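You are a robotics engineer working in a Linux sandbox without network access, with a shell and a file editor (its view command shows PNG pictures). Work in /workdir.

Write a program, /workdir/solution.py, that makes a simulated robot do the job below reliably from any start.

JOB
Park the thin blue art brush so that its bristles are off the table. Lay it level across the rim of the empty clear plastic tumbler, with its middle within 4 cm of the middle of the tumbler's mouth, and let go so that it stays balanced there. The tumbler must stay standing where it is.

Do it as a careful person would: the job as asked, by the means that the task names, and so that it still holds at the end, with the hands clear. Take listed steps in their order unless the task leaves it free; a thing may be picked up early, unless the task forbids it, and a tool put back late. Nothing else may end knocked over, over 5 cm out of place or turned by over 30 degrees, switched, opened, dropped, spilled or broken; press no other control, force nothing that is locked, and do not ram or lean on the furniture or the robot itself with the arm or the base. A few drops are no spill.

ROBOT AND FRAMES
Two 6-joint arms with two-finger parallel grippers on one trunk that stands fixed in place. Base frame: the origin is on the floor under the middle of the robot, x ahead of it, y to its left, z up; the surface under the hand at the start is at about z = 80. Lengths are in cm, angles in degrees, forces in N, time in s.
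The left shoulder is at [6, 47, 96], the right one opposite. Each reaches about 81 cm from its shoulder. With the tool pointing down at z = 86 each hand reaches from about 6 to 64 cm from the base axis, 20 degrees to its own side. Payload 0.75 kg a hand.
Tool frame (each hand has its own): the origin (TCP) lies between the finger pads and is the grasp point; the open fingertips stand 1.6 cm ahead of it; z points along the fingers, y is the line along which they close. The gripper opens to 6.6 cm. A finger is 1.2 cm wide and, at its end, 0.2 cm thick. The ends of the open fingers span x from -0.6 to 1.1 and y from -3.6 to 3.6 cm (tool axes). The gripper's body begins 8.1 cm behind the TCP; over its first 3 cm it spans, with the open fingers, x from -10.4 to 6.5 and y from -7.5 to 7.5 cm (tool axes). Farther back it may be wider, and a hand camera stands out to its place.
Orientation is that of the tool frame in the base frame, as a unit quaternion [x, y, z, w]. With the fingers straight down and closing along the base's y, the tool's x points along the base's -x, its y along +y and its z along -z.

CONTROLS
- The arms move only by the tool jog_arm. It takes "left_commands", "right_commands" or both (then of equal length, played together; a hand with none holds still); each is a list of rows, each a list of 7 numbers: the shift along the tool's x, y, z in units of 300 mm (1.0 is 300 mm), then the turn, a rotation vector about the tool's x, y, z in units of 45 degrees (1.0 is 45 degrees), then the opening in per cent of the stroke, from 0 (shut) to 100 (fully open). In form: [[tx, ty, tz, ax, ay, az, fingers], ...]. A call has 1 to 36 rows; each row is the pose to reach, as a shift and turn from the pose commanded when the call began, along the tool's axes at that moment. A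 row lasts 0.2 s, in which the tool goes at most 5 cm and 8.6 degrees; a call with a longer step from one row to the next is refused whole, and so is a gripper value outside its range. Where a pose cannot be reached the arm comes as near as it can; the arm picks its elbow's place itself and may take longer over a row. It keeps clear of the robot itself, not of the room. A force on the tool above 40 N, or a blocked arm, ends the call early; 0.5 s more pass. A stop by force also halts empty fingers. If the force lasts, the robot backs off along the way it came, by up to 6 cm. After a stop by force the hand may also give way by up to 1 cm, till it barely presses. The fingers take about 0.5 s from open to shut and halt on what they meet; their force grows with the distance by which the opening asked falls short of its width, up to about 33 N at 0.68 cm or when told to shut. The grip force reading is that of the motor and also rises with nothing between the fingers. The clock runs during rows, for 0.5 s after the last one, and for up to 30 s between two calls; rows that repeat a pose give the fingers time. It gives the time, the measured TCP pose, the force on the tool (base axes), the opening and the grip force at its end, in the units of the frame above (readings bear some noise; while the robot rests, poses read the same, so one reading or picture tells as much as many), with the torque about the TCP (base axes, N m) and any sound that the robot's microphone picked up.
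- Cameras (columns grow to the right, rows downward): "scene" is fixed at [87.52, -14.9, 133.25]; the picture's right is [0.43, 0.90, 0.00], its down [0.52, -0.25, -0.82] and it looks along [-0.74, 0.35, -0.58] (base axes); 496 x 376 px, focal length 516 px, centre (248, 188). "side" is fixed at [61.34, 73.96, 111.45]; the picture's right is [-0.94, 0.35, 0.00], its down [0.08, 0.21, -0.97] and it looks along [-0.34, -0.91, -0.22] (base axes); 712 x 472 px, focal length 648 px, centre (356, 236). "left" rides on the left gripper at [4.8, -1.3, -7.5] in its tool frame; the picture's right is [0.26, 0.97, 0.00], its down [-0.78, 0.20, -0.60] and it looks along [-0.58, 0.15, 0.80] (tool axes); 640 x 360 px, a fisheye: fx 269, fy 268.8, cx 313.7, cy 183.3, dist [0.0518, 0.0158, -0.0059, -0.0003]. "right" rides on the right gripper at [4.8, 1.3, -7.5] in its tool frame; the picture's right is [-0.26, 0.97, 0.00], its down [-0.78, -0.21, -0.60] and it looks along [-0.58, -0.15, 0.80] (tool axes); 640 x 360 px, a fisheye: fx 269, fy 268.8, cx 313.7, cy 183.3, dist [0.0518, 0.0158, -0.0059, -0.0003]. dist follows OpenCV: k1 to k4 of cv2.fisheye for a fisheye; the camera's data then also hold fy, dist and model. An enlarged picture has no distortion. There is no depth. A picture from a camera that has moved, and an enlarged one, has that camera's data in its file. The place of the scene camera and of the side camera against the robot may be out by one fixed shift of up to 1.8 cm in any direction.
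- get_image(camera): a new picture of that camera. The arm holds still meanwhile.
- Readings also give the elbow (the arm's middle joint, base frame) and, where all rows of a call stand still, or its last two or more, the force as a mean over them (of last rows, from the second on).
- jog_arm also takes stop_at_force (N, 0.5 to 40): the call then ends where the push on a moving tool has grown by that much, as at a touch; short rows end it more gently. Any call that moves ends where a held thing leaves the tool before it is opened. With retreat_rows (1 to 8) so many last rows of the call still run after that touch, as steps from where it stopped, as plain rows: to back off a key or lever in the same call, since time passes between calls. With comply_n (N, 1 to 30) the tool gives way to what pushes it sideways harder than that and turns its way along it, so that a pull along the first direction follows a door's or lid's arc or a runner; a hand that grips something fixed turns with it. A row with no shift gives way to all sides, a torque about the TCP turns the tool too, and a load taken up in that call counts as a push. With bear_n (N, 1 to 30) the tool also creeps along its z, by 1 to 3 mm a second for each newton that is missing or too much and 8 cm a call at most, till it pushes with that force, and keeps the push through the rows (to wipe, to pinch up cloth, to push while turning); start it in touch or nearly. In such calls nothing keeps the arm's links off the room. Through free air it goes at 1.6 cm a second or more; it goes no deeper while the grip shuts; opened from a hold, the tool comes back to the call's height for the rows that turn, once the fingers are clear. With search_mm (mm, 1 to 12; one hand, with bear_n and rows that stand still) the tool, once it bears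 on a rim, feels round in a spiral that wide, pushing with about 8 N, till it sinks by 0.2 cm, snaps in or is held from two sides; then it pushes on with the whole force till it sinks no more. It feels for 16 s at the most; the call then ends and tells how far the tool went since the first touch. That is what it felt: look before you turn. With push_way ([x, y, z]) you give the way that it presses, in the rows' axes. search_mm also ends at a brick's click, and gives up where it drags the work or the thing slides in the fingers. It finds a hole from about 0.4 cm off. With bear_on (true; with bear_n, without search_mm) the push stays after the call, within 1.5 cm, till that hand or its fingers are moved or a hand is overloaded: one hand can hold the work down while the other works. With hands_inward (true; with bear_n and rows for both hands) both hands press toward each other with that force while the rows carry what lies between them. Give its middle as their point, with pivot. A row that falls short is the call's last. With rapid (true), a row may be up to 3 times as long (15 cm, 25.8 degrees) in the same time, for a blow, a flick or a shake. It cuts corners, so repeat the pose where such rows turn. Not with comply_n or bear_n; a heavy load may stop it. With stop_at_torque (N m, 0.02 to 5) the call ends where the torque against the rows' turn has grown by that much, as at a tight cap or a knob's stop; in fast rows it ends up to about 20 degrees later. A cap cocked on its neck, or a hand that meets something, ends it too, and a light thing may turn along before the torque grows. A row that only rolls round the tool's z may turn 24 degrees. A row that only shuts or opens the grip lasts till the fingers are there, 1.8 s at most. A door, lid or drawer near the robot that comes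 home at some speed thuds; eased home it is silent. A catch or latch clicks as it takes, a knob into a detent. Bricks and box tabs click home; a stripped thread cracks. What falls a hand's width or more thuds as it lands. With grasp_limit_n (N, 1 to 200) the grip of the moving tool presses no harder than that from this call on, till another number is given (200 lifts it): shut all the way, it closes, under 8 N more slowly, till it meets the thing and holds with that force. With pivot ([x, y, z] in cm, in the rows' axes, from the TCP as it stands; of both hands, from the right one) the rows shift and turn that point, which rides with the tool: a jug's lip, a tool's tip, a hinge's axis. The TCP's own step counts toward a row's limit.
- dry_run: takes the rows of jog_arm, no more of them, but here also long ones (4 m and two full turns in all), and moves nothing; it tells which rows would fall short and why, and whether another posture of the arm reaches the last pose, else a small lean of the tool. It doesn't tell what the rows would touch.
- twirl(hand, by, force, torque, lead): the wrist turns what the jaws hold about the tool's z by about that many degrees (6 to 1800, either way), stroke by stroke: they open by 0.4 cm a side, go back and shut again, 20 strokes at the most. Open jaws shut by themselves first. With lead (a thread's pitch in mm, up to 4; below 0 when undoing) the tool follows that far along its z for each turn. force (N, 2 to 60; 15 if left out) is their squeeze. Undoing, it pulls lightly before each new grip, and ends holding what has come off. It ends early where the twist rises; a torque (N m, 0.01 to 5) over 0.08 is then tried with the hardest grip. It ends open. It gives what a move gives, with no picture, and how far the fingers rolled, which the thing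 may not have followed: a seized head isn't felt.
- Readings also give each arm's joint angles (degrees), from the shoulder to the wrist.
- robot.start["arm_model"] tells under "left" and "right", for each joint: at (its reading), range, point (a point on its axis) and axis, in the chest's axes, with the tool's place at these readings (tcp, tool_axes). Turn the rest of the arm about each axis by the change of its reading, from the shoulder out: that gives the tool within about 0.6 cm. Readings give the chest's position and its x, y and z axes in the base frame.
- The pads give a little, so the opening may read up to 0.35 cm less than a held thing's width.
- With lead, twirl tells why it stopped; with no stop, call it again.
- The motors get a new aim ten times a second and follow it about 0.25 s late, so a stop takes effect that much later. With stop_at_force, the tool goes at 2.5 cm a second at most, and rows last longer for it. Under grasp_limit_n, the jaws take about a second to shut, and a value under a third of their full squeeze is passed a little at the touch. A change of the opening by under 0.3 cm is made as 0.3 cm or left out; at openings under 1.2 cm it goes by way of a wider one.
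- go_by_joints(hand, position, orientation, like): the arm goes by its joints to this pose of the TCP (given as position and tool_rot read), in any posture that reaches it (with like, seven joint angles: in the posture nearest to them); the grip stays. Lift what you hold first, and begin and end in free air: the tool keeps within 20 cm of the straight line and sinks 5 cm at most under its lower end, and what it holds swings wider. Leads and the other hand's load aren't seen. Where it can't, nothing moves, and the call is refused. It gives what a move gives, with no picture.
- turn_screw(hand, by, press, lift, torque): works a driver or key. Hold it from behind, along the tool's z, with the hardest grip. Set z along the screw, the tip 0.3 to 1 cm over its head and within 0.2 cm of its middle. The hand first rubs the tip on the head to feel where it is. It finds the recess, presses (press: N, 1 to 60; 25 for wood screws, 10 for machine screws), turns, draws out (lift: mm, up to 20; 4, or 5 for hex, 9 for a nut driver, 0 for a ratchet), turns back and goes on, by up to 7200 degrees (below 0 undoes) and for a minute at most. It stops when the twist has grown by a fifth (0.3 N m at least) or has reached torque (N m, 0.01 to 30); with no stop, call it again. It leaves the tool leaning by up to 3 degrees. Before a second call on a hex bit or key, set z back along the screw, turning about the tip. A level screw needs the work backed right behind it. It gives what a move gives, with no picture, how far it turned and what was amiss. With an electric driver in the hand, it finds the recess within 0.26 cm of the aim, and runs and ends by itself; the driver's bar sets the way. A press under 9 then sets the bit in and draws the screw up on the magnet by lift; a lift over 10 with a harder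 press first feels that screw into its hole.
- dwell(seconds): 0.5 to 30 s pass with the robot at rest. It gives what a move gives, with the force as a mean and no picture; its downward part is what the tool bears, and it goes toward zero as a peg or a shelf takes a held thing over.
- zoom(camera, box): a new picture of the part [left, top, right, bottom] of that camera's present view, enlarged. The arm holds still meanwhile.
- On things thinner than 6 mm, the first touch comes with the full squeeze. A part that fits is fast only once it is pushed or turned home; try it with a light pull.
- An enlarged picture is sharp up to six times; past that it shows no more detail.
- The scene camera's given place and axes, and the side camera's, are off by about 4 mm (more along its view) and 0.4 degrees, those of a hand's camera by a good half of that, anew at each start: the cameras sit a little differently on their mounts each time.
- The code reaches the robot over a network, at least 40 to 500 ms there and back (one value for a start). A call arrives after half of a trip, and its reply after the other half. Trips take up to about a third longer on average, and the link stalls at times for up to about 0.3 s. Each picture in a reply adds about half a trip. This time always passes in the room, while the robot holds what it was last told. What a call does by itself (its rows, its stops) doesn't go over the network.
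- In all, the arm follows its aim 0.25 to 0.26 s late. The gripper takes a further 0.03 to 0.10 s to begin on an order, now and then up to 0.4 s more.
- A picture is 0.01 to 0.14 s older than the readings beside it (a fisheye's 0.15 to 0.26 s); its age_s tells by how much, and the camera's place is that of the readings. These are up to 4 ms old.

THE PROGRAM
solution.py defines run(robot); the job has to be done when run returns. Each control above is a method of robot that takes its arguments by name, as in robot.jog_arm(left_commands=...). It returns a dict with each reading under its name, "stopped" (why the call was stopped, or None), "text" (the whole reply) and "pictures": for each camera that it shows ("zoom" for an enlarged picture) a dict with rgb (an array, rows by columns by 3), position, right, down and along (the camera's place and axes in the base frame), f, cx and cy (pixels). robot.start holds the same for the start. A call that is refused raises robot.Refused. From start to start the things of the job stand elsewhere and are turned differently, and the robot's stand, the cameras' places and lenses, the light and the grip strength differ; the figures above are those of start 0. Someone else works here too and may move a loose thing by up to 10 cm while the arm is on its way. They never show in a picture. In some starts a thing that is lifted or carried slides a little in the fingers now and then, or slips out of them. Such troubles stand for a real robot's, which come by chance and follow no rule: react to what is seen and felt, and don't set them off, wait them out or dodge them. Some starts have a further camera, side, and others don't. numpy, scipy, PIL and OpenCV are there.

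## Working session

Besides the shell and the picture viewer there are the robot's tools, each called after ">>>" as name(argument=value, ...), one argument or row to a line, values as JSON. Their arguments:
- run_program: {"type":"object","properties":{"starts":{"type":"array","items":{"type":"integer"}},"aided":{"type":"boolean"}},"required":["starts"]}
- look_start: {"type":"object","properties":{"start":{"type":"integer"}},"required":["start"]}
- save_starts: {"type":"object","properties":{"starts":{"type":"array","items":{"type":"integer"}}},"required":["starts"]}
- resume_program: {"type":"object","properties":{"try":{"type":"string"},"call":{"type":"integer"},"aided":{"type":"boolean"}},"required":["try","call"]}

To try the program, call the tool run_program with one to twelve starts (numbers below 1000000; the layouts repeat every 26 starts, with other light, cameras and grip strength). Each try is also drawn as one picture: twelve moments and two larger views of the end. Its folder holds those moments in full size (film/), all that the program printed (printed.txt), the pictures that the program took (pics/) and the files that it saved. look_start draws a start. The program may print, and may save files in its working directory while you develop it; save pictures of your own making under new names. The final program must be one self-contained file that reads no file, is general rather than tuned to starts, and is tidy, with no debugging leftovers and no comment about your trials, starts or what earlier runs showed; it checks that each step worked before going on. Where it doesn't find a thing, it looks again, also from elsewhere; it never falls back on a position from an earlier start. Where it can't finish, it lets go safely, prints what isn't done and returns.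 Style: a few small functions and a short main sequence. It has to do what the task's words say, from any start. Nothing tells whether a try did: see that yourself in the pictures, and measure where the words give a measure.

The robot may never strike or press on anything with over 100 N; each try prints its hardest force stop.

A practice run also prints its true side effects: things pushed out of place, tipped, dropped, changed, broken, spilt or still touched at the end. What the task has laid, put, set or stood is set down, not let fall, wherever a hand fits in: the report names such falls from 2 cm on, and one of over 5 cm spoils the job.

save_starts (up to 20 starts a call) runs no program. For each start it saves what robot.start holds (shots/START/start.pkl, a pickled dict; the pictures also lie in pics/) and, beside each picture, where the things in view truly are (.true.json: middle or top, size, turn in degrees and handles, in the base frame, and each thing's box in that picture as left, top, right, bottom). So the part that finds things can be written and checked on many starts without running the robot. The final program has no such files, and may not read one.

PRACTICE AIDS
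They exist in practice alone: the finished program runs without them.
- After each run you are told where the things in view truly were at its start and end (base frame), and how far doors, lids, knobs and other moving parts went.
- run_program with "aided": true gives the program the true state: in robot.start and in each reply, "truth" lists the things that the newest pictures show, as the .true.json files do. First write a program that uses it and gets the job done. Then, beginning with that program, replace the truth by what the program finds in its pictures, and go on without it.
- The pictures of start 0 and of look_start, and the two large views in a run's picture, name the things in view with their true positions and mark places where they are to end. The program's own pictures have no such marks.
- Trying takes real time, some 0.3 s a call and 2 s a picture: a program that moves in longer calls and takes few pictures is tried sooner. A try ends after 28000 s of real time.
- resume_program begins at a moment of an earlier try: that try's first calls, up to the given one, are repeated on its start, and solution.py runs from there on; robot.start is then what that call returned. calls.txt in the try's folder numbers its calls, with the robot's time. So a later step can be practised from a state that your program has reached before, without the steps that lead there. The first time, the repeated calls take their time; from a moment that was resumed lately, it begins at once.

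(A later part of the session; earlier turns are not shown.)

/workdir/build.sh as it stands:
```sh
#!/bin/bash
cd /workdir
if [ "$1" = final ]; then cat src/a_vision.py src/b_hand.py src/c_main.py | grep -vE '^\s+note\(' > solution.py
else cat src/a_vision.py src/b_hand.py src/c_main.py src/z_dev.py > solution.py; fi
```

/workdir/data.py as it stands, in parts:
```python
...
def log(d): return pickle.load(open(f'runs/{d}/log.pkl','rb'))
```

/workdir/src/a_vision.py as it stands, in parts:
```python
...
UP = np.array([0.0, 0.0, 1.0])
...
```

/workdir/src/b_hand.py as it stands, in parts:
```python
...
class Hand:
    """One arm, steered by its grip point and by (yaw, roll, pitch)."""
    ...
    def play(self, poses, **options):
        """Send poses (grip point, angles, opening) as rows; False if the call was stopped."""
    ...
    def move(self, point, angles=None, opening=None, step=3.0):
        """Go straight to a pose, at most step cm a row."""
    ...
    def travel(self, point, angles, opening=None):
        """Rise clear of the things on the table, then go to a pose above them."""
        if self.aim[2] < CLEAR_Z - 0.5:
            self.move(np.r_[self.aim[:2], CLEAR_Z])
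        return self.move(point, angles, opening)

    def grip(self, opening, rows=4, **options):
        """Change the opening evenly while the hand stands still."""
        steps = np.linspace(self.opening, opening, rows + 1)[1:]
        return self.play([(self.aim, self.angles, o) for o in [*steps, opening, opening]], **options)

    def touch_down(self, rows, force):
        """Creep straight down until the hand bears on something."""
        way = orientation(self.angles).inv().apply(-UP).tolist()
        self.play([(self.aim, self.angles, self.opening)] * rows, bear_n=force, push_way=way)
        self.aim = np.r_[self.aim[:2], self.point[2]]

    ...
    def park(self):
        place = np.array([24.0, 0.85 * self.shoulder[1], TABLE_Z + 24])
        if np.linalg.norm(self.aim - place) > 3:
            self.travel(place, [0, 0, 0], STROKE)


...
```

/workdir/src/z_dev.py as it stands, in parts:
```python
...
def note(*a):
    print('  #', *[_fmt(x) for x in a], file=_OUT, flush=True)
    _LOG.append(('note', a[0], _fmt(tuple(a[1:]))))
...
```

```bash
cd /workdir && cat src/c_main.py && cat src/z_dev.py && cat data.py tile.py && ls runs
```

```text
# ---------------------------------------------------------------- the steps

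BRUSH_SEEN, TUMBLER_SEEN = 3.2, 0.35
Hold = namedtuple("Hold", "way balance")     # the held brush in tool axes, from the grip point


def fixed_views(robot):
    return (robot.get_image(camera=name)["pictures"][name]
            for name in ("scene", "side") if name in robot.start["pictures"])


def survey(robot, hands):
    """Find the brush on the table and the tumbler; None for what is not seen."""
    brush = tumbler = None
    for cam in fixed_views(robot):
        if tumbler is None:
            found = find_tumbler(cam, WORK_MIDDLE, (20, 32))
            tumbler = found if found.score > 0.6 else None
        if brush is None:
            found = find_brush(cam, WORK_MIDDLE, 36)
            brush = found if found.score > BRUSH_SEEN else None
        if brush and tumbler:
            break
    return brush, tumbler


def backed_off(grasp, distance):
    return grasp.point - distance * orientation(grasp.angles).apply(UP)


def differs(a, b, distance):
    return np.linalg.norm(a.middle - b.middle) > distance or a.way @ b.way < np.cos(np.radians(15))


def reach_for(hand, brush, tumbler):
    """Bring the open fingers down round the brush; None if it is not where it was seen."""
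    grasp = plan_grasp(hand, brush, tumbler)
    hand.travel(backed_off(grasp, 14), grasp.angles, STROKE)
    cam = hand.look()
    seen = find_brush(cam, brush.middle, 12)
    note("high", seen, brush)
    if seen.score < BRUSH_SEEN or differs(seen, brush, 5):
        return None
    beside = find_tumbler(cam, tumbler.mouth, (4, 4))
    grasp = plan_grasp(hand, seen, beside if beside.score > 0.5 else tumbler)
    note("grasp", grasp, beside)
    hand.move(backed_off(grasp, 12), grasp.angles, GRASP_OPENING)
    hand.move(backed_off(grasp, 4))
    along = (grasp.point - seen.middle) @ seen.way
    brush, seen = seen, find_brush(hand.look(), seen.middle, 4)
    note("low", seen)
    if seen.score < BRUSH_SEEN or differs(seen, brush, 2):
        return None
    grasp = grasp._replace(point=seen.middle + along * seen.way)
    hand.move(np.r_[(hand.aim + grasp.point - hand.point)[:2], grasp.point[2] + 2], step=1)
    hand.touch_down(10, 2)
    seen = find_brush(hand.look(), seen.middle, 4)
    off = hand.point - seen.middle - along * seen.way
    note("down", seen, off)
    if seen.score < BRUSH_SEEN or abs(np.cross(off, seen.way)[2]) > 1.0 or abs(off @ seen.way) > 1.5:
        return None
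    return seen


def pick_up(hand, brush, tumbler):
    """Grasp the brush and lift it; returns how it lies in the hand, or None."""
    brush = reach_for(hand, brush, tumbler)
    if brush is not None:
        hand.grip(1.6, rows=2)
        hand.touch_down(4, 2)
        hand.grip(0, rows=2, grasp_limit_n=18)
    if brush is None or not hand.holding:
        hand.grip(GRASP_OPENING, rows=1)
        hand.move(hand.aim - 12 * orientation(hand.angles).apply(UP))
        return None
    hand.look()
    way = hand.rotation.inv().apply(heading(hand.angles[0]))
    way = unit(way * [1, 0, 1])
    hold = Hold(way, way * (BALANCE_POINT - (hand.point - brush.middle) @ brush.way))
    along = np.clip((tumbler.mouth - brush.middle) @ brush.way, HANDLE_END, BRISTLE_TIP)
    away = (brush.middle + along * brush.way - tumbler.mouth) * [1, 1, 0]
    short = RIM_RADIUS + 2.5 - np.linalg.norm(away)
    if short > 0:
        hand.move(hand.aim + short * unit(away) + 2.5 * UP, step=1.5)
    hand.move(np.r_[hand.aim[:2], CLEAR_Z])
    return hold if hand.holding else None


def lay_down(hand, hold, tumbler):
    """Carry the brush over the tumbler and lower it onto the rim by sight."""
    angles, _ = plan_carry(hand, tumbler.mouth, hand.angles[0], hand.angles[2])
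    note("carry", angles, hold)
    hand.move(np.r_[(tumbler.mouth - orientation(angles).apply(hold.balance))[:2], CLEAR_Z], angles)
    for _ in range(12):
        if not hand.holding:
            return False
        tumbler = find_tumbler(hand.look(), tumbler.mouth, (4, 4))
        if tumbler.score < TUMBLER_SEEN:
            return False
        way = hand.rotation.apply(hold.way)
        off = hand.point + hand.rotation.apply(hold.balance) - tumbler.mouth
        gap = off @ tumbler.axis - 0.65
        aside = off - (off @ tumbler.axis) * tumbler.axis
        note("lay", tumbler, gap, aside, np.degrees(way @ tumbler.axis))
        if gap > 1.5 and np.linalg.norm(aside) > 0.6:
            hand.move(hand.aim - aside - (gap - 2.8) * tumbler.axis, step=1)
        elif gap > 1.5:
            hand.move(hand.aim - (gap - 0.9) * tumbler.axis, step=0.5)
        elif gap > 0.1:
            hand.move(hand.aim - (gap + 0.15) * tumbler.axis, step=0.2)
        else:
            return True
    return False


def let_go(hand):
    hand.play([(hand.aim, hand.angles, o) for o in (0.5, 0.8, 1.1, 1.4, 1.8, 2.3, 2.8, 2.8)])
    hand.look()
    hand.move(hand.aim - 4 * orientation(hand.angles).apply(UP), step=1)
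    hand.move(hand.aim - 7 * orientation(hand.angles).apply(UP), opening=STROKE)


def run(robot):
    hands = [Hand(robot, "left"), Hand(robot, "right")]
    for _ in range(6):
        brush, tumbler = survey(robot, hands)
        note("survey", brush, tumbler)
        if brush is None or tumbler is None:
            for hand in hands:
                hand.park()
            continue
        hand = choose_hand(hands, brush, tumbler)
        hands[hand is hands[0]].park()
        hold = pick_up(hand, brush, tumbler)
        if hold and lay_down(hand, hold, tumbler):
            let_go(hand)
            hand.look()
            hand.park()
            robot.dwell(seconds=3)
            list(fixed_views(robot))
            return


# ---- development only
import pickle as _pickle
_LOG = []
_OUT = open('out.txt', 'w')
def _fmt(v):
    if isinstance(v, tuple): return '(' + ' '.join(_fmt(x) for x in v) + ')'
    if isinstance(v, np.ndarray): return '[' + ' '.join(f'{x:.2f}' for x in v.ravel()) + ']'
    if isinstance(v, (float, np.floating)): return f'{v:.2f}'
    return str(v)
def note(*a):
    print('  #', *[_fmt(x) for x in a], file=_OUT, flush=True)
    _LOG.append(('note', a[0], _fmt(tuple(a[1:]))))
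class _Spy:
    def __init__(s, robot):
        s._r = robot; s.Refused = robot.Refused
        s.start = {k: v for k, v in robot.start.items() if k != 'truth'}
        _LOG.append(('start', {}, robot.start))
    def __getattr__(s, name):
        def call(**kw):
            r = getattr(s._r, name)(**kw); _LOG.append((name, kw, r))
            o = name
            if name == 'jog_arm':
                sd = 'left' if 'left_commands' in kw else 'right'
                o = f"{sd[0]} t{r['time']} n{len(kw[sd+'_commands'])} {r[sd+'_position']} gap {r[sd+'_finger_gap']} F{r[sd+'_contact_force']} j7 {r[sd+'_joint angles'][6]} {'bear' if 'bear_n' in kw else ''} {(r['stopped'] or '')[:90]} " + ' '.join(l[:120] for l in r['text'].split('\n') if not l.startswith(('left', 'right', 'time', 'chest', 'stopped')))
            elif 'camera' in kw:
                o = '  img ' + kw['camera'] + ' ' + ' '.join(f"{t['name'][:3]} {t['centre']} y{t['yaw']} z{t['foot_top_z']}" for t in r.get('truth', []) if t['name'] in ('art brush', 'plastic tumbler') and t['centre'][0] < 63)
            print(o, file=_OUT, flush=True)
            return {k: v for k, v in r.items() if k != 'truth'}
        return call
_run = run
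def run(robot):
    try: _run(_Spy(robot))
    finally: _pickle.dump(_LOG, open('log.pkl', 'wb'))
import pickle, glob, json, numpy as np
def thing(tr,name):
    c=[t for t in tr if t['name']==name and t['centre'][0]<63]
    return c[0] if c else None
def shot(i):
    s=pickle.load(open(f'shots/{i}/start.pkl','rb')); tr=[]
    for f in glob.glob(f'shots/{i}/pics/*.true.json'): tr+=json.load(open(f))['things']
    return s,thing(tr,'art brush'),thing(tr,'plastic tumbler')
def shots(): return sorted(int(p.split('/')[1]) for p in glob.glob('shots/*'))
def log(d): return pickle.load(open(f'runs/{d}/log.pkl','rb'))
import sys, cv2, numpy as np, os
def tile(ims,cols,out,labels=None,scale=1):
    if scale!=1: ims=[cv2.resize(i,None,fx=scale,fy=scale,interpolation=cv2.INTER_AREA if scale<1 else cv2.INTER_CUBIC) for i in ims]
    H=max(i.shape[0] for i in ims); W=max(i.shape[1] for i in ims)
    M=np.zeros((-(-len(ims)//cols)*H,cols*W,3),np.uint8)
    for k,im in enumerate(ims):
        im=im.copy() if im.ndim==3 else cv2.cvtColor(im,cv2.COLOR_GRAY2BGR)
        if labels: cv2.putText(im,str(labels[k]),(4,16),0,0.5,(0,255,255),1)
        r,c=divmod(k,cols); M[r*H:r*H+im.shape[0],c*W:c*W+im.shape[1]]=im
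    cv2.imwrite(out,M)
if __name__=='__main__':
    tile([cv2.imread(f) for f in sys.argv[3:]],int(sys.argv[1]),sys.argv[2],[os.path.basename(f) for f in sys.argv[3:]])
003_start0
004_start0
005_start0
005_start4
006_start1
006_start10
006_start11
006_start12
006_start2
006_start3
006_start4
006_start5
006_start6
006_start7
006_start8
006_start9
```

```bash
cd /workdir && ./build.sh && python3 -c "import ast;ast.parse(open('solution.py').read())" && echo ok
```

```text
ok
```

>>> run_program(
  starts=[0,3,8,19],
  aided=true,
)

```text
start 0: the program ran to its end; ended at 96 s after 41 calls; force stops 0; side effects: none; picture: runs/007_start0/film.png
truly, at the start (base frame, cm): art brush middle [33.4, 9.7, 80.5], turned -92.0 degrees; plastic tumbler middle [52.5, 13.8, 83.6], turned -97.0 degrees
truly, at the end (base frame, cm): art brush middle [53.3, 13.4, 87.7], turned -126.0 degrees; plastic tumbler middle [52.5, 13.8, 83.6], turned -97.0 degrees

start 3: the program ran to its end; ended at 145 s after 62 calls; force stops 0; side effects: none; picture: runs/007_start3/film.png
truly, at the start (base frame, cm): art brush middle [34.8, -8.7, 80.5], turned 82.0 degrees; plastic tumbler middle [47.3, -7.7, 83.6], turned -162.0 degrees; pink-tipped cup-g stirring stick middle [65.8, -1.1, 85.4], turned -12.0 degrees; paint cup middle [67.1, 5.3, 83.7], turned -90.0 degrees; orange-tipped cup-g stirring stick middle [68.4, 12.2, 85.6], turned 99.0 degrees; pink-tipped cup-l stirring stick middle [68.2, -22.5, 85.6], turned -93.0 degrees; paint cup middle [68.1, 13.9, 83.7], turned -90.0 degrees; orange-tipped cup-a stirring stick middle [67.5, -31.1, 85.6], turned -108.0 degrees; orange-tipped cup-l stirring stick middle [66.6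, -7.9, 85.4], turned -9.0 degrees; paint cup middle [68.1, -24.2, 83.7], turned -90.0 degrees; paint cup middle [67.3, -1.4, 83.7], turned -90.0 degrees; paint cup middle [68.2, -15.0, 83.7], turned -90.0 degrees; yellow-tipped cup-l stirring stick middle [69.4, -14.2, 85.4], turned -147.0 degrees; paint cup middle [67.0, -32.7, 83.7], turned -90.0 degrees; pink-tipped cup-p stirring stick middle [69.0, 22.8, 85.6], turned 132.0 degrees; paint cup middle [67.8, 24.0, 83.7], turned -90.0 degrees
truly, at the end (base frame, cm): art brush middle [48.2, -7.2, 87.7], turned 90.0 degrees; plastic tumbler middle [47.3, -7.6, 83.6], turned -162.0 degrees

start 8: the program ran to its end; ended at 73 s after 36 calls; force stops 0; side effects: none; picture: runs/007_start8/film.png
truly, at the start (base frame, cm): art brush middle [42.4, 0.5, 80.5], turned 119.0 degrees; plastic tumbler middle [54.0, 5.0, 83.6], turned -90.0 degrees; orange-tipped cup-g stirring stick middle [73.4, 17.3, 85.6], turned 99.0 degrees; paint cup middle [73.1, 18.9, 83.7], turned -90.0 degrees; paint cup middle [72.1, 10.3, 83.7], turned -90.0 degrees; pink-tipped cup-g stirring stick middle [70.8, 3.9, 85.4], turned -12.0 degrees; pink-tipped cup-p stirring stick middle [74.0, 27.8, 85.6], turned 132.0 degrees; paint cup middle [72.8, 29.1, 83.7], turned -90.0 degrees; paint cup middle [72.3, 3.6, 83.7], turned -90.0 degrees; yellow-tipped cup-p stirring stick middle [74.4, 34.9, 85.4], turned 36.0 degrees; orange-tipped cup-l stirring stick middle [71.6, -2.9, 85.4], turned -9.0 degrees; paint cup middle [75.6, 35.8, 83.7], turned -90.0 degrees
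truly, at the end (base frame, cm): art brush middle [52.7, 4.1, 87.6], turned 69.0 degrees; plastic tumbler middle [53.3, 5.4, 83.6], turned -89.0 degrees

start 19: the program ran to its end; ended at 65 s after 36 calls; force stops 0; side effects: art brush lies in tumbler empty, not on its rim; picture: runs/007_start19/film.png
truly, at the start (base frame, cm): art brush middle [44.4, -12.9, 80.5], turned 19.0 degrees; plastic tumbler middle [44.3, 7.6, 83.6], turned 92.0 degrees; orange-tipped cup-g stirring stick middle [68.4, 12.3, 85.6], turned 99.0 degrees; pink-tipped cup-g stirring stick middle [65.8, -1.1, 85.4], turned -12.0 degrees; paint cup middle [67.1, 5.3, 83.7], turned -90.0 degrees; paint cup middle [68.1, 13.9, 83.7], turned -90.0 degrees; pink-tipped cup-p stirring stick middle [69.0, 22.8, 85.6], turned 132.0 degrees; paint cup middle [67.8, 24.1, 83.7], turned -90.0 degrees; paint cup middle [67.3, -1.4, 83.7], turned -90.0 degrees; yellow-tipped cup-p stirring stick middle [69.4, 29.9, 85.4], turned 36.0 degrees; orange-tipped cup-l stirring stick middle [66.6, -7.9, 85.4], turned -9.0 degrees
truly, at the end (base frame, cm): art brush middle [40.0, 0.6, 80.3], turned -47.0 degrees; plastic tumbler middle [43.8, 7.2, 83.6], turned 93.0 degrees
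```

```bash
cd /workdir && cat runs/007_start0/out.txt | cut -c1-230; echo; cat runs/007_start19/out.txt | cut -c1-230
```

```text
  img scene art [33.4, 9.7, 80.5] y-92.0 z[80.0, 81.0] pla [52.5, 13.8, 83.6] y-97.0 z[80.0, 87.3]
  # survey ([31.50 9.76 80.45] [-0.05 -1.00 -0.00] 7.79) ([52.37 13.14 88.61] [0.00 0.00 1.00] 0.98)
r t7.0 n13 [24.18, -39.74, 105.17] gap 6.6 F[9.8, 5.2, 5.1] j7 21.0   
l t10.2 n12 [31.31, 9.42, 95.74] gap 6.6 F[-9.0, 13.7, -2.2] j7 -36.1   
  img left art [33.4, 9.7, 80.5] y-92.0 z[80.0, 81.0] pla [52.5, 13.8, 83.6] y-97.0 z[80.0, 87.3]
  # high ([33.00 9.68 80.45] [0.03 -1.00 -0.00] 7.88) ([31.50 9.76 80.45] [-0.05 -1.00 -0.00] 7.79)
  # grasp ([33.02 8.88 80.45] [-88.50 0.00 0.00] 0.02) ([52.20 14.79 86.66] [0.01 0.01 1.00] 0.68)
l t19.0 n1 [32.77, 9.21, 93.76] gap 2.99 F[-11.3, 13.9, -1.4] j7 -34.1   
l t20.4 n3 [33.08, 8.77, 86.34] gap 2.99 F[2.5, -2.9, 5.2] j7 -33.9   
  img left art [36.7, 9.3, 80.5] y-89.0 z[80.0, 81.0] pla [52.5, 13.8, 83.6] y-97.0 z[80.0, 87.3]
  # low ([33.12 9.81 80.45] [0.03 -1.00 -0.00] 6.77)
l t25.6 n3 [33.16, 8.91, 84.33] gap 2.99 F[1.3, -4.0, 6.1] j7 -33.9   
l t28.3 n10 [33.21, 8.94, 82.9] gap 2.99 F[1.4, -2.7, 5.3] j7 -33.9 bear  
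  img left art [41.3, 9.1, 80.4] y-74.0 z[79.7, 81.2] pla [52.5, 13.8, 83.6] y-97.0 z[80.0, 87.3]
  # down ([36.36 7.59 80.45] [-0.73 0.69 0.00] 0.34) [-2.56 0.80 1.30]
l t34.3 n3 [33.17, 9.02, 82.72] gap 2.99 F[-2.2, 2.1, 3.7] j7 -33.9   
l t36.1 n5 [32.91, 9.38, 92.52] gap 2.99 F[-1.3, 1.8, -9.4] j7 -33.9   
  img scene art [41.3, 9.1, 80.4] y-74.0 z[79.7, 81.2] pla [52.5, 13.8, 83.6] y-97.0 z[80.0, 87.3]
  # survey ([39.71 9.13 80.45] [0.28 -0.96 -0.00] 10.55) ([52.37 13.14 88.61] [0.00 0.00 1.00] 0.98)
l t41.1 n3 [39.64, 8.48, 95.11] gap 6.6 F[-15.9, 17.7, -6.3] j7 -25.3   
  img left art [41.3, 9.1, 80.4] y-74.0 z[79.7, 81.2] pla [52.5, 13.8, 83.6] y-97.0 z[80.0, 87.3]
  # high ([40.99 8.95 80.45] [0.36 -0.93 -0.00] 8.20) ([39.71 9.13 80.45] [0.28 -0.96 -0.00] 10.55)
  # grasp ([41.27 8.20 80.45] [-69.00 0.00 0.00] 0.02) ([52.22 14.34 86.86] [0.01 0.01 1.00] 0.93)
l t48.8 n1 [40.9, 8.37, 93.13] gap 2.99 F[-15.1, 15.8, -2.5] j7 -21.5   
l t50.2 n3 [41.38, 8.0, 85.72] gap 2.99 F[3.3, -4.0, 6.2] j7 -21.5   
  img left art [41.3, 9.1, 80.4] y-74.0 z[79.7, 81.2] pla [52.5, 13.8, 83.6] y-97.0 z[80.0, 87.3]
  # low ([41.22 9.04 80.45] [0.36 -0.93 -0.00] 6.68)
l t55.6 n3 [41.56, 8.23, 83.7] gap 2.99 F[2.6, -3.9, 5.4] j7 -21.5   
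l t58.4 n10 [41.56, 8.29, 81.94] gap 2.99 F[1.9, -1.2, 5.3] j7 -21.6 bear  
  img left art [41.3, 9.1, 80.4] y-74.0 z[79.7, 81.2] pla [52.5, 13.8, 83.6] y-97.0 z[80.0, 87.3]
  # down ([41.38 8.96 80.45] [0.36 -0.93 -0.00] 6.56) [-0.10 0.07 0.34]
l t64.9 n4 [41.57, 8.4, 81.76] gap 1.6 F[-6.1, 8.1, 2.9] j7 -21.7   
l t66.4 n4 [41.56, 8.42, 81.61] gap 1.6 F[-5.6, 6.5, 9.3] j7 -21.7 bear  
l t68.4 n4 [41.44, 8.28, 81.58] gap 0.75 F[2.4, -2.6, 12.5] j7 -21.5   
  img left art [41.3, 9.0, 80.4] y-74.0 z[79.7, 81.2] pla [52.5, 13.8, 83.6] y-97.0 z[80.0, 87.3]
l t70.4 n4 [41.25, 8.57, 90.39] gap 0.75 F[-1.9, 0.8, -8.6] j7 -21.5   
  # carry [-121.14 4.50 2.15] ([-1.00 0.00 0.00] [-0.14 0.00 0.00])
l t72.9 n8 [52.3, 13.28, 95.89] gap 0.75 F[-18.8, 13.1, -5.4] j7 -84.1   
  img left art [53.0, 13.8, 94.8] y-125.0 z[93.8, 95.7] pla [52.5, 13.8, 83.6] y-97.0 z[80.0, 87.3]
  # lay ([52.31 13.54 87.05] [0.01 0.02 1.00] 0.86) 7.03 [-0.03 -0.56 0.01] -2.93
l t77.2 n13 [52.7, 12.95, 90.21] gap 0.75 F[5.2, -3.1, 6.2] j7 -84.2   
  img left art [53.4, 13.5, 89.1] y-125.0 z[88.1, 90.0] pla [52.5, 13.8, 83.6] y-97.0 z[80.0, 87.3]
  # lay ([52.33 13.71 87.05] [0.00 0.02 1.00] 0.77) 1.35 [0.42 -0.96 0.01] -2.33
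l t80.5 n8 [52.69, 12.93, 88.85] gap 0.75 F[4.9, -4.1, 7.0] j7 -84.0   
  img left art [53.4, 13.5, 87.7] y-125.0 z[86.9, 88.5] pla [52.5, 13.8, 83.6] y-97.0 z[80.0, 87.3]
  # lay ([52.39 13.71 87.01] [0.01 0.01 1.00] 0.67) 0.03 [0.35 -0.95 0.01] -2.52
l t83.6 n8 [52.63, 12.93, 88.58] gap 2.79 F[-1.8, 2.8, 2.9] j7 -84.0   
  img left art [53.3, 13.4, 87.7] y-126.0 z[87.0, 88.3] pla [52.5, 13.8, 83.6] y-97.0 z[80.0, 87.3]
l t85.7 n5 [51.98, 13.37, 89.7] gap 2.79 F[-0.7, 2.0, -9.8] j7 -84.0   
l t87.1 n3 [51.39, 13.48, 96.72] gap 6.6 F[-2.4, 2.2, -9.7] j7 -83.9   
  img left art [53.3, 13.4, 87.7] y-126.0 z[87.0, 88.3] pla [52.5, 13.8, 83.6] y-97.0 z[80.0, 87.3]
l t91.4 n16 [23.92, 39.93, 105.89] gap 6.6 F[9.4, -4.8, 6.3] j7 19.9   
dwell
  img scene art [53.3, 13.4, 87.7] y-126.0 z[87.0, 88.3] pla [52.5, 13.8, 83.6] y-97.0 z[80.0, 87.3]
  img side art [53.3, 13.4, 87.7] y-126.0 z[87.0, 88.3] pla [52.5, 13.8, 83.6] y-97.0 z[80.0, 87.3]

  img scene art [44.4, -12.9, 80.5] y19.0 z[80.0, 81.0] pla [44.3, 7.6, 83.6] y92.0 z[80.0, 87.3]
  # survey ([43.38 -12.88 80.45] [0.94 0.33 0.00] 10.14) ([43.46 7.84 87.30] [0.00 0.00 1.00] 0.93)
l t6.0 n10 [24.31, 39.79, 105.17] gap 6.61 F[11.2, -5.0, 5.3] j7 21.1   
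r t8.2 n7 [43.75, -12.75, 95.87] gap 6.61 F[-13.3, -11.2, -1.4] j7 22.7   
  img right art [44.4, -12.9, 80.5] y19.0 z[80.0, 81.0] pla [44.3, 7.6, 83.6] y92.0 z[80.0, 87.3]
  # high ([44.84 -12.81 80.45] [0.92 0.38 0.00] 8.27) ([43.38 -12.88 80.45] [0.94 0.33 0.00] 10.14)
  # grasp ([45.58 -12.51 80.45] [22.50 0.00 0.00] 0.03) ([43.22 7.65 86.58] [-0.04 0.02 1.00] 0.59)
r t15.8 n1 [45.27, -12.58, 93.79] gap 3.0 F[-15.2, -12.6, -1.5] j7 18.5   
r t17.1 n3 [45.67, -12.31, 86.29] gap 3.0 F[2.1, 3.2, 5.0] j7 18.5   
  img right art [44.4, -12.9, 80.5] y19.0 z[80.0, 81.0] pla [44.3, 7.6, 83.6] y92.0 z[80.0, 87.3]
  # low ([44.66 -13.03 80.45] [0.91 0.41 0.00] 6.56)
r t22.5 n3 [45.36, -12.57, 84.22] gap 3.0 F[2.1, 2.2, 4.7] j7 18.4   
r t25.2 n10 [45.33, -12.58, 82.6] gap 3.0 F[0.5, 1.1, 6.0] j7 18.3 bear  
  img right art [44.4, -12.9, 80.5] y19.0 z[80.0, 81.0] pla [44.3, 7.6, 83.6] y92.0 z[80.0, 87.3]
  # down ([44.50 -12.97 80.45] [0.91 0.41 0.00] 6.11) [0.10 0.07 1.00]
r t31.1 n4 [45.19, -12.7, 82.26] gap 1.6 F[-11.7, -9.4, 1.6] j7 18.3   
r t32.6 n4 [45.21, -12.66, 81.83] gap 1.6 F[-5.3, -4.4, 4.2] j7 18.3 bear  
r t34.4 n4 [45.27, -12.61, 81.81] gap 0.76 F[3.6, 2.9, 7.1] j7 18.3   
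  img right art [44.5, -13.2, 80.5] y19.0 z[79.8, 81.1] pla [44.3, 7.6, 83.6] y92.0 z[80.0, 87.3]
r t36.1 n4 [44.88, -12.9, 91.09] gap 0.76 F[-0.2, 0.8, -7.4] j7 18.2   
  # carry [-39.34 28.50 0.00] ([-1.00 0.00 0.00] [0.06 -0.00 -0.00])
r t39.4 n12 [43.13, 7.16, 93.05] gap 0.73 F[-5.3, -9.4, 0.9] j7 96.4   
  img right art [43.4, 7.7, 91.8] y-43.0 z[90.9, 92.8] pla [44.3, 7.6, 83.6] y92.0 z[80.0, 87.3]
  # lay ([44.29 8.10 87.03] [-0.06 0.01 1.00] 0.72) 4.40 [-0.55 -0.55 -0.03] -3.69
r t41.2 n2 [43.59, 7.86, 91.44] gap 0.73 F[-15.3, -20.8, -2.3] j7 96.6   
  img right art [43.8, 8.4, 90.2] y-43.0 z[89.2, 91.1] pla [44.3, 7.6, 83.6] y92.0 z[80.0, 87.3]
  # lay ([44.14 8.03 86.92] [-0.05 0.04 1.00] 0.74) 2.87 [-0.06 0.17 -0.01] -4.03
r t43.3 n4 [43.75, 8.08, 89.98] gap 0.73 F[1.7, 3.2, 5.6] j7 96.7   
  img right art [44.0, 8.6, 88.7] y-43.0 z[87.7, 89.7] pla [44.3, 7.6, 83.6] y92.0 z[80.0, 87.3]
  # lay ([44.06 8.04 86.95] [-0.05 0.03 1.00] 0.64) 1.39 [0.09 0.43 -0.01] -3.77
r t46.2 n8 [43.95, 8.02, 88.58] gap 0.73 F[4.4, 6.5, 6.6] j7 96.7   
  img right art [44.2, 8.5, 87.4] y-44.0 z[86.6, 88.2] pla [44.2, 7.5, 83.5] y91.0 z[79.8, 87.1]
  # lay ([43.91 7.97 86.67] [-0.05 0.03 1.00] 0.59) 0.25 [0.39 0.49 0.00] -3.81
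r t48.1 n2 [44.04, 8.11, 88.41] gap 0.73 F[-0.4, -0.8, 6.4] j7 96.7   
  img right art [44.2, 8.5, 87.3] y-44.0 z[86.5, 88.1] pla [44.2, 7.5, 83.5] y91.0 z[79.8, 87.1]
  # lay ([43.86 7.93 86.62] [-0.06 0.02 1.00] 0.59) 0.12 [0.54 0.63 0.02] -3.83
r t50.1 n2 [44.07, 8.11, 88.2] gap 0.73 F[8.0, 12.1, 10.1] j7 96.7   
  img right art [44.2, 8.5, 87.2] y-44.0 z[86.4, 88.0] pla [44.2, 7.6, 83.4] y91.0 z[79.8, 87.1]
  # lay ([43.86 7.95 86.59] [-0.05 0.02 1.00] 0.58) -0.05 [0.56 0.62 0.01] -3.34
r t53.3 n8 [43.89, 7.82, 87.2] gap 2.83 F[-14.4, -21.6, -0.5] j7 96.7   
  img right art [44.0, 8.3, 87.7] y-46.0 z[86.9, 88.5] pla [44.0, 7.4, 83.6] y91.0 z[80.0, 87.3]
r t55.4 n5 [42.76, 6.18, 88.46] gap 2.83 F[15.8, 23.8, -1.2] j7 96.8   
r t56.6 n3 [40.87, 3.88, 94.97] gap 6.61 F[13.4, 19.8, -0.1] j7 97.0   
  img right art [40.0, 0.6, 80.3] y-47.0 z[79.2, 81.4] pla [43.8, 7.2, 83.6] y93.0 z[80.0, 87.3]
r t60.8 n16 [24.16, -39.6, 104.6] gap 6.61 F[8.2, 3.8, 3.5] j7 21.4   
dwell
  img scene art [40.0, 0.6, 80.3] y-47.0 z[79.2, 81.4] pla [43.8, 7.2, 83.6] y93.0 z[80.0, 87.3]
  img side art [40.0, 0.6, 80.3] y-47.0 z[79.2, 81.4] pla [43.8, 7.2, 83.6] y93.0 z[80.0, 87.3]
```

View /workdir/runs/007_start19/film.png

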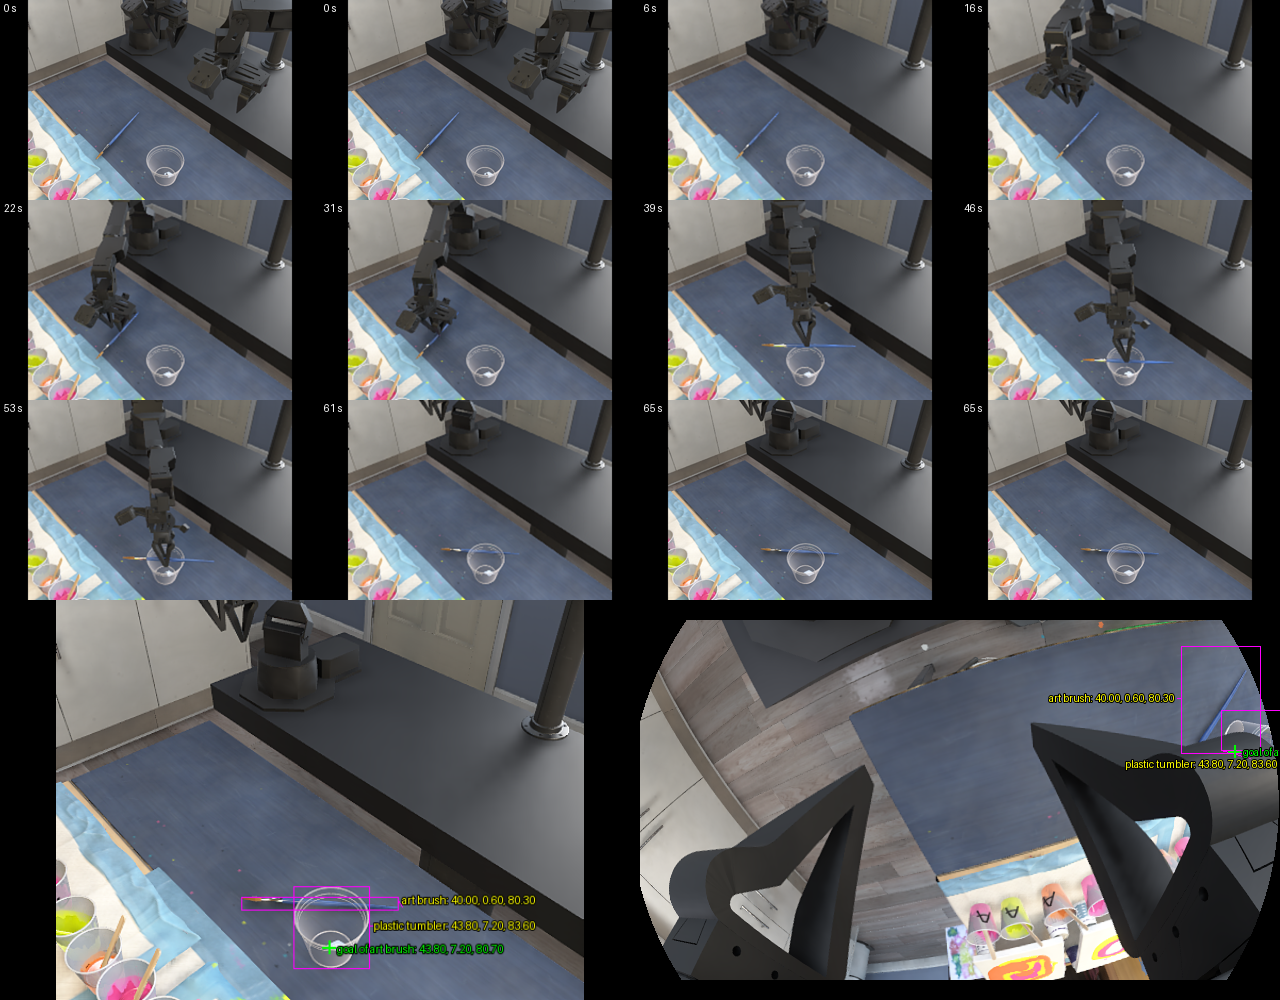

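```bash
cd /workdir && cat runs/007_start8/out.txt | cut -c1-200 | tail -32; echo; cat runs/007_start3/out.txt | cut -c1-200 | grep -v "^  img" | head -60; python3 -c "
from data import *
L=log('007_start0')
for n,k,r in L:
    if n=='jog_arm' and 'bear_n' in k: print(r['text']); print(r.keys()); break
"
```

```text
l t35.9 n4 [41.63, 0.4, 81.82] gap 1.6 F[-4.4, 5.1, 9.0] j7 169.1 bear  
l t37.7 n4 [41.41, 0.23, 81.81] gap 0.73 F[-0.9, -0.8, 10.7] j7 168.9   
  img left art [41.8, 0.2, 80.5] y118.0 z[80.0, 81.0] pla [54.0, 5.0, 83.6] y-90.0 z[80.0, 87.3]
l t39.7 n4 [41.25, 0.83, 90.14] gap 0.72 F[-3.8, 6.1, -7.5] j7 169.1   
  # carry [68.47 -21.00 2.91] ([-1.00 0.00 -0.10] [-0.14 0.00 -0.01])
l t42.4 n9 [53.18, 4.59, 93.75] gap 0.72 F[25.6, -25.2, 2.5] j7 113.1   
  img left art [53.6, 4.2, 92.4] y71.0 z[91.4, 93.4] pla [54.0, 5.0, 83.6] y-90.0 z[80.0, 87.3]
  # lay ([53.93 4.56 87.01] [-0.00 0.04 1.00] 0.66) 5.02 [-0.32 -0.26 0.01] 4.46
l t45.9 n9 [53.36, 4.49, 90.48] gap 0.72 F[20.1, -18.2, 2.6] j7 112.9   
  img left art [53.7, 4.1, 89.2] y70.0 z[88.3, 90.0] pla [54.0, 5.0, 83.6] y-90.0 z[80.0, 87.3]
  # lay ([53.94 4.65 86.97] [0.00 0.03 1.00] 0.52) 1.78 [-0.17 -0.32 0.01] 3.49
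l t48.0 n2 [53.41, 4.45, 89.97] gap 0.72 F[16.4, -15.2, 3.5] j7 113.0   
  img left art [53.8, 4.0, 88.6] y70.0 z[87.8, 89.5] pla [54.0, 5.0, 83.6] y-90.0 z[80.0, 87.3]
  # lay ([53.93 4.67 87.01] [0.00 0.03 1.00] 0.52) 1.24 [-0.10 -0.37 0.01] 3.34
l t51.0 n7 [53.57, 4.29, 89.5] gap 0.72 F[9.8, -9.6, 5.1] j7 113.3   
  img left art [53.9, 3.9, 88.2] y70.0 z[87.4, 88.9] pla [54.0, 5.0, 83.6] y-90.0 z[80.0, 87.3]
  # lay ([53.96 4.67 86.95] [0.00 0.03 1.00] 0.54) 0.83 [0.04 -0.52 0.01] 2.90
l t53.8 n5 [53.61, 4.19, 89.02] gap 0.73 F[5.7, -4.6, 6.6] j7 113.5   
  img left art [54.0, 3.8, 87.7] y70.0 z[87.0, 88.4] pla [54.0, 5.1, 83.6] y-90.0 z[80.0, 87.3]
  # lay ([53.89 4.76 86.97] [-0.00 0.04 1.00] 0.52) 0.32 [0.17 -0.71 0.03] 2.94
l t56.0 n3 [53.68, 4.19, 88.67] gap 0.73 F[7.3, -6.2, 4.9] j7 113.6   
  img left art [54.0, 3.8, 87.5] y69.0 z[86.7, 88.3] pla [54.0, 5.2, 83.5] y-90.0 z[79.9, 87.2]
  # lay ([53.87 5.01 86.86] [-0.01 0.04 1.00] 0.48) 0.07 [0.26 -0.95 0.04] 2.97
l t60.4 n8 [53.68, 4.2, 88.79] gap 2.82 F[-5.3, 5.5, -1.5] j7 113.6   
  img left art [54.0, 3.8, 87.7] y69.0 z[86.9, 88.5] pla [54.0, 5.2, 83.6] y-90.0 z[80.0, 87.3]
l t62.4 n4 [52.31, 5.21, 89.81] gap 2.82 F[21.8, -19.2, -1.7] j7 113.6   
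l t63.8 n3 [50.19, 6.51, 96.39] gap 6.6 F[20.0, -18.8, 1.7] j7 113.8   
  img left art [52.7, 4.1, 87.6] y69.0 z[87.0, 88.3] pla [53.3, 5.4, 83.6] y-89.0 z[80.0, 87.3]
l t68.1 n15 [24.21, 39.69, 104.74] gap 6.6 F[9.9, -5.3, 5.6] j7 21.9   
dwell
  img scene art [52.7, 4.1, 87.6] y69.0 z[87.0, 88.3] pla [53.3, 5.4, 83.6] y-89.0 z[80.0, 87.3]
  img side art [52.7, 4.1, 87.6] y69.0 z[87.0, 88.3] pla [53.3, 5.4, 83.6] y-89.0 z[80.0, 87.3]

  # survey ([34.57 -8.91 80.45] [0.13 0.99 0.00] 7.53) ([47.33 -7.61 87.30] [0.00 0.00 1.00] 0.96)
l t6.8 n11 [24.28, 39.77, 105.14] gap 6.59 F[9.6, -5.3, 4.7] j7 21.3   
r t9.9 n11 [34.72, -8.49, 95.83] gap 6.59 F[-10.0, -13.2, -2.4] j7 -28.7   
  # high ([36.06 -10.32 80.45] [0.10 0.99 0.00] 6.37) ([34.57 -8.91 80.45] [0.13 0.99 0.00] 7.53)
  # grasp ([36.14 -9.52 80.45] [84.00 0.00 0.00] 0.03) ([48.54 -7.84 87.01] [-0.06 0.05 1.00] 0.74)
r t18.3 n1 [36.16, -9.44, 94.1] gap 3.0 F[2.0, 2.4, 5.7] j7 -32.7   
r t19.8 n3 [36.32, -9.42, 86.33] gap 3.0 F[1.1, 2.2, 5.5] j7 -32.7   
  # low ([35.56 -10.27 80.45] [0.10 0.99 0.00] 5.63)
r t25.6 n3 [35.8, -9.53, 84.3] gap 3.0 F[3.0, 1.9, 4.8] j7 -32.5   
r t28.5 n10 [35.78, -9.53, 82.82] gap 3.0 F[2.4, 2.3, 4.4] j7 -32.5 bear  
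  # down ([35.30 -10.37 80.45] [0.08 1.00 0.00] 5.66) [0.43 0.06 1.22]
r t35.2 n4 [35.69, -9.58, 82.6] gap 1.59 F[-5.5, -7.4, 2.3] j7 -32.2   
r t36.9 n4 [35.65, -9.49, 82.25] gap 1.59 F[-0.2, 1.2, 4.5] j7 -32.1 bear  
r t38.8 n4 [35.6, -9.49, 82.13] gap 0.0 F[-1.1, -0.1, 3.3] j7 -32.1   
r t40.5 n3 [35.62, -9.53, 82.1] gap 3.0 F[-4.5, -5.8, 1.9] j7 -32.1   
r t42.3 n5 [35.27, -9.73, 92.07] gap 3.0 F[-0.8, 0.0, -7.0] j7 -32.2   
  # survey ([34.57 -8.91 80.45] [0.13 0.99 0.00] 7.41) ([47.33 -7.61 87.30] [0.00 0.00 1.00] 0.96)
r t47.4 n1 [34.75, -8.41, 94.2] gap 6.59 F[-3.6, -6.5, -4.6] j7 -29.3   
  # high ([36.07 -10.20 80.45] [0.10 0.99 0.00] 6.44) ([34.57 -8.91 80.45] [0.13 0.99 0.00] 7.41)
  # grasp ([36.16 -9.40 80.45] [84.00 0.00 0.00] 0.03) ([48.45 -7.76 87.04] [-0.06 0.05 1.00] 0.68)
r t54.4 n1 [36.1, -9.15, 93.48] gap 4.97 F[3.5, 4.3, 4.0] j7 -32.3   
r t55.9 n3 [36.33, -9.26, 85.75] gap 3.1 F[1.8, 2.2, 4.6] j7 -32.5   
  # low ([35.44 -10.25 80.45] [0.10 0.99 0.00] 5.61)
r t61.7 n3 [35.72, -9.62, 83.67] gap 3.1 F[2.7, 2.6, 4.5] j7 -32.4   
r t64.6 n10 [35.7, -9.52, 82.3] gap 3.1 F[1.4, 0.8, 4.9] j7 -32.3 bear  
  # down ([35.18 -10.35 80.45] [0.10 0.99 0.00] 5.71) [0.45 0.05 0.70]
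r t71.6 n4 [35.56, -9.55, 82.11] gap 1.51 F[-4.5, -5.4, 2.0] j7 -32.1   
r t73.2 n4 [35.58, -9.53, 81.91] gap 1.51 F[0.1, -1.4, 8.5] j7 -32.0 bear  
r t75.1 n4 [35.65, -9.39, 81.96] gap 0.0 F[2.2, 3.6, 10.3] j7 -31.9   
r t76.8 n3 [35.59, -9.44, 81.65] gap 3.0 F[-0.2, 0.9, 4.0] j7 -31.9   
r t78.6 n5 [35.08, -9.81, 91.49] gap 3.0 F[-0.2, 0.0, -6.7] j7 -32.0   
  # survey ([34.10 -8.61 80.45] [0.08 1.00 0.00] 7.93) ([47.33 -7.61 87.30] [0.00 0.00 1.00] 0.95)
r t83.2 n1 [34.27, -8.15, 93.86] gap 6.59 F[-3.7, -5.0, -4.8] j7 -31.6   
  # high ([35.65 -10.06 80.45] [0.05 1.00 0.00] 6.33) ([34.10 -8.61 80.45] [0.08 1.00 0.00] 7.93)
  # grasp ([35.69 -9.27 80.45] [87.00 0.00 0.00] 0.03) ([48.49 -7.69 87.01] [-0.06 0.05 1.00] 0.76)
r t91.8 n1 [35.74, -9.21, 92.85] gap 3.65 F[-0.1, 0.8, 3.2] j7 -35.2   
r t93.3 n3 [35.96, -9.14, 85.49] gap 3.1 F[1.7, 2.5, 5.1] j7 -35.2   
  # low ([35.03 -10.03 80.45] [0.05 1.00 0.00] 5.64)
r t100.4 n3 [35.2, -9.33, 83.5] gap 3.1 F[2.2, 2.5, 5.7] j7 -34.8   
r t103.3 n10 [35.18, -9.38, 82.05] gap 3.1 F[0.1, -0.4, 5.3] j7 -34.8 bear  
  # down ([34.77 -10.14 80.45] [0.05 1.00 0.00] 5.51) [0.38 -0.03 0.45]
r t109.9 n4 [35.02, -9.36, 81.87] gap 1.51 F[-1.5, -2.9, 3.9] j7 -34.6   
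r t111.6 n4 [35.04, -9.33, 81.48] gap 1.51 F[-1.9, -0.3, 4.8] j7 -34.7 bear  
r t113.5 n4 [35.06, -9.39, 81.38] gap 0.68 F[-3.7, -6.0, 5.2] j7 -34.4   
r t115.7 n4 [34.69, -9.65, 91.33] gap 0.68 F[-0.2, -0.2, -7.7] j7 -34.5   
  # carry [93.63 -4.50 0.00] ([-1.00 0.00 0.00] [-0.03 0.00 0.00])
r t117.6 n5 [47.1, -7.71, 93.13] gap 0.68 F[-18.0, -18.7, -5.3] j7 -48.9   
  # lay ([48.24 -7.99 86.61] [-0.05 0.07 1.00] 0.66) 4.77 [-0.80 -0.05 -0.03] 3.99
r t120.1 n3 [47.95, -7.77, 91.2] gap 0.68 F[-19.4, -16.8, -2.3] j7 -49.5   
  # lay ([48.13 -7.91 86.60] [-0.05 0.07 1.00] 0.63) 2.81 [0.09 -0.06 0.01] 3.58
r t122.7 n4 [48.34, -7.72, 89.73] gap 0.68 F[2.2, 4.1, 6.0] j7 -49.5   
  # lay ([48.08 -7.86 86.56] [-0.04 0.07 1.00] 0.61) 1.36 [0.44 0.04 0.01] 4.21
r t126.4 n8 [48.47, -7.79, 88.35] gap 0.7 F[2.2, 2.7, 5.5] j7 -49.5   
  # lay ([48.02 -7.82 86.35] [-0.03 0.07 1.00] 0.58) 0.19 [0.58 0.02 0.02] 4.20
r t128.6 n2 [48.49, -7.81, 87.97] gap 0.7 F[0.3, 1.0, 7.2] j7 -49.5   
  # lay ([48.02 -7.74 86.38] [-0.03 0.06 1.00] 0.59) -0.22 [0.58 -0.05 0.02] 3.83
r t132.3 n8 [48.37, -7.88, 87.51] gap 2.78 F[-12.1, -10.9, 0.1] j7 -49.6   
r t134.5 n4 [48.0, -8.19, 89.47] gap 2.78 F[-3.9, -4.6, -7.7] j7 -49.6   
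r t136.0 n3 [47.38, -8.48, 95.98] gap 6.56 F[1.2, 0.6, -7.7] j7 -49.7   
r t140.2 n14 [24.04, -40.18, 105.74] gap 6.56 F[7.6, 3.7, 3.6] j7 18.5   
time: 28.3
left_position: [33.21, 8.94, 82.9]
left_tool_rot: [0.699, 0.715, 0.003, 0.004]
left_contact_force: [1.4, -2.7, 5.3]
left_mean force: [1.46, -3.08, 5.57]
left_torque: [0.34, 0.33, 0.05]
left_finger_gap: 2.99
left_gripper_force: 0.0
left_joint angles: [54.6, 31.9, 0.0, 89.1, -0.4, 58.7, -33.9]
left_elbow: [18.1, 30.0, 118.32]
right_position: [23.94, -39.93, 105.08]
right_tool_rot: [0.001, 1.0, 0.006, -0.001]
right_contact_force: [4.4, 2.8, 0.8]
right_mean force: [3.86, 2.11, 0.32]
right_torque: [-0.05, -0.08, -0.02]
right_finger_gap: 6.6
right_gripper_force: 0.0
right_joint angles: [20.8, -31.8, 0.0, 121.0, 0.7, 90.7, 20.8]
right_elbow: [-4.12, -50.81, 124.58]
left joints allow a turn about the tool's z of: [140.0, -210.0]
chest position: [0.01, -0.0, 95.99]
chest axes: [[1.0, 0.0, 0.0], [0.0, 1.0, 0.0], [0.0, 0.0, 1.0]]
dict_keys(['stopped', 'text', 'time', 'left_position', 'left_tool_rot', 'left_contact_force', 'left_mean force', 'left_torque', 'left_finger_gap', 'left_gripper_force', 'left_joint angles', 'left_elbow', 'right_position', 'right_tool_rot', 'right_contact_force', 'right_mean force', 'right_torque', 'right_finger_gap', 'right_gripper_force', 'right_joint angles', 'right_elbow', "left joints allow a turn about the tool's z of", 'chest position', 'chest axes', 'truth', 'pictures'])
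```

```bash
cd /workdir && cat > exp1.py <<'EOF'

def run(robot):
    h = Hand(robot, "left"); Hand(robot, "right").park()
    P = np.array([36., 24., 0])
    def still(n): h.play([(h.aim, h.angles, h.opening)] * n)
    h.travel(P + [0, 0, 95], [-30, 0, 0], 3.0)
    h.move(P + [0, 0, 88]); note("still rows"); still(6); note("dwell"); h.reading = robot.dwell(seconds=3); note("dw", h.point)
    note("still rows"); still(6)
    note("opening"); h.grip(1.6, 2); h.grip(3.0, 2)
    h.move(P + [0, 0, 86]); note("opening"); h.grip(1.6, 2); h.grip(3.0, 2)
    h.move(P + [0, 0, 83])
    note("bear 5")
    for _ in range(4): h.touch_down(6, 5)
    note("still"); still(4)
    note("up")
    for _ in range(6): h.play([(h.aim + 0.7 * UP, h.angles, h.opening)])
    note("down")
    for _ in range(10): h.play([(h.aim - 0.6 * UP, h.angles, h.opening)])
    h.move(P + [0, 0, 95])
EOF
cat src/a_vision.py src/b_hand.py exp1.py src/z_dev.py > solution.py
```

```text
(no output)
```

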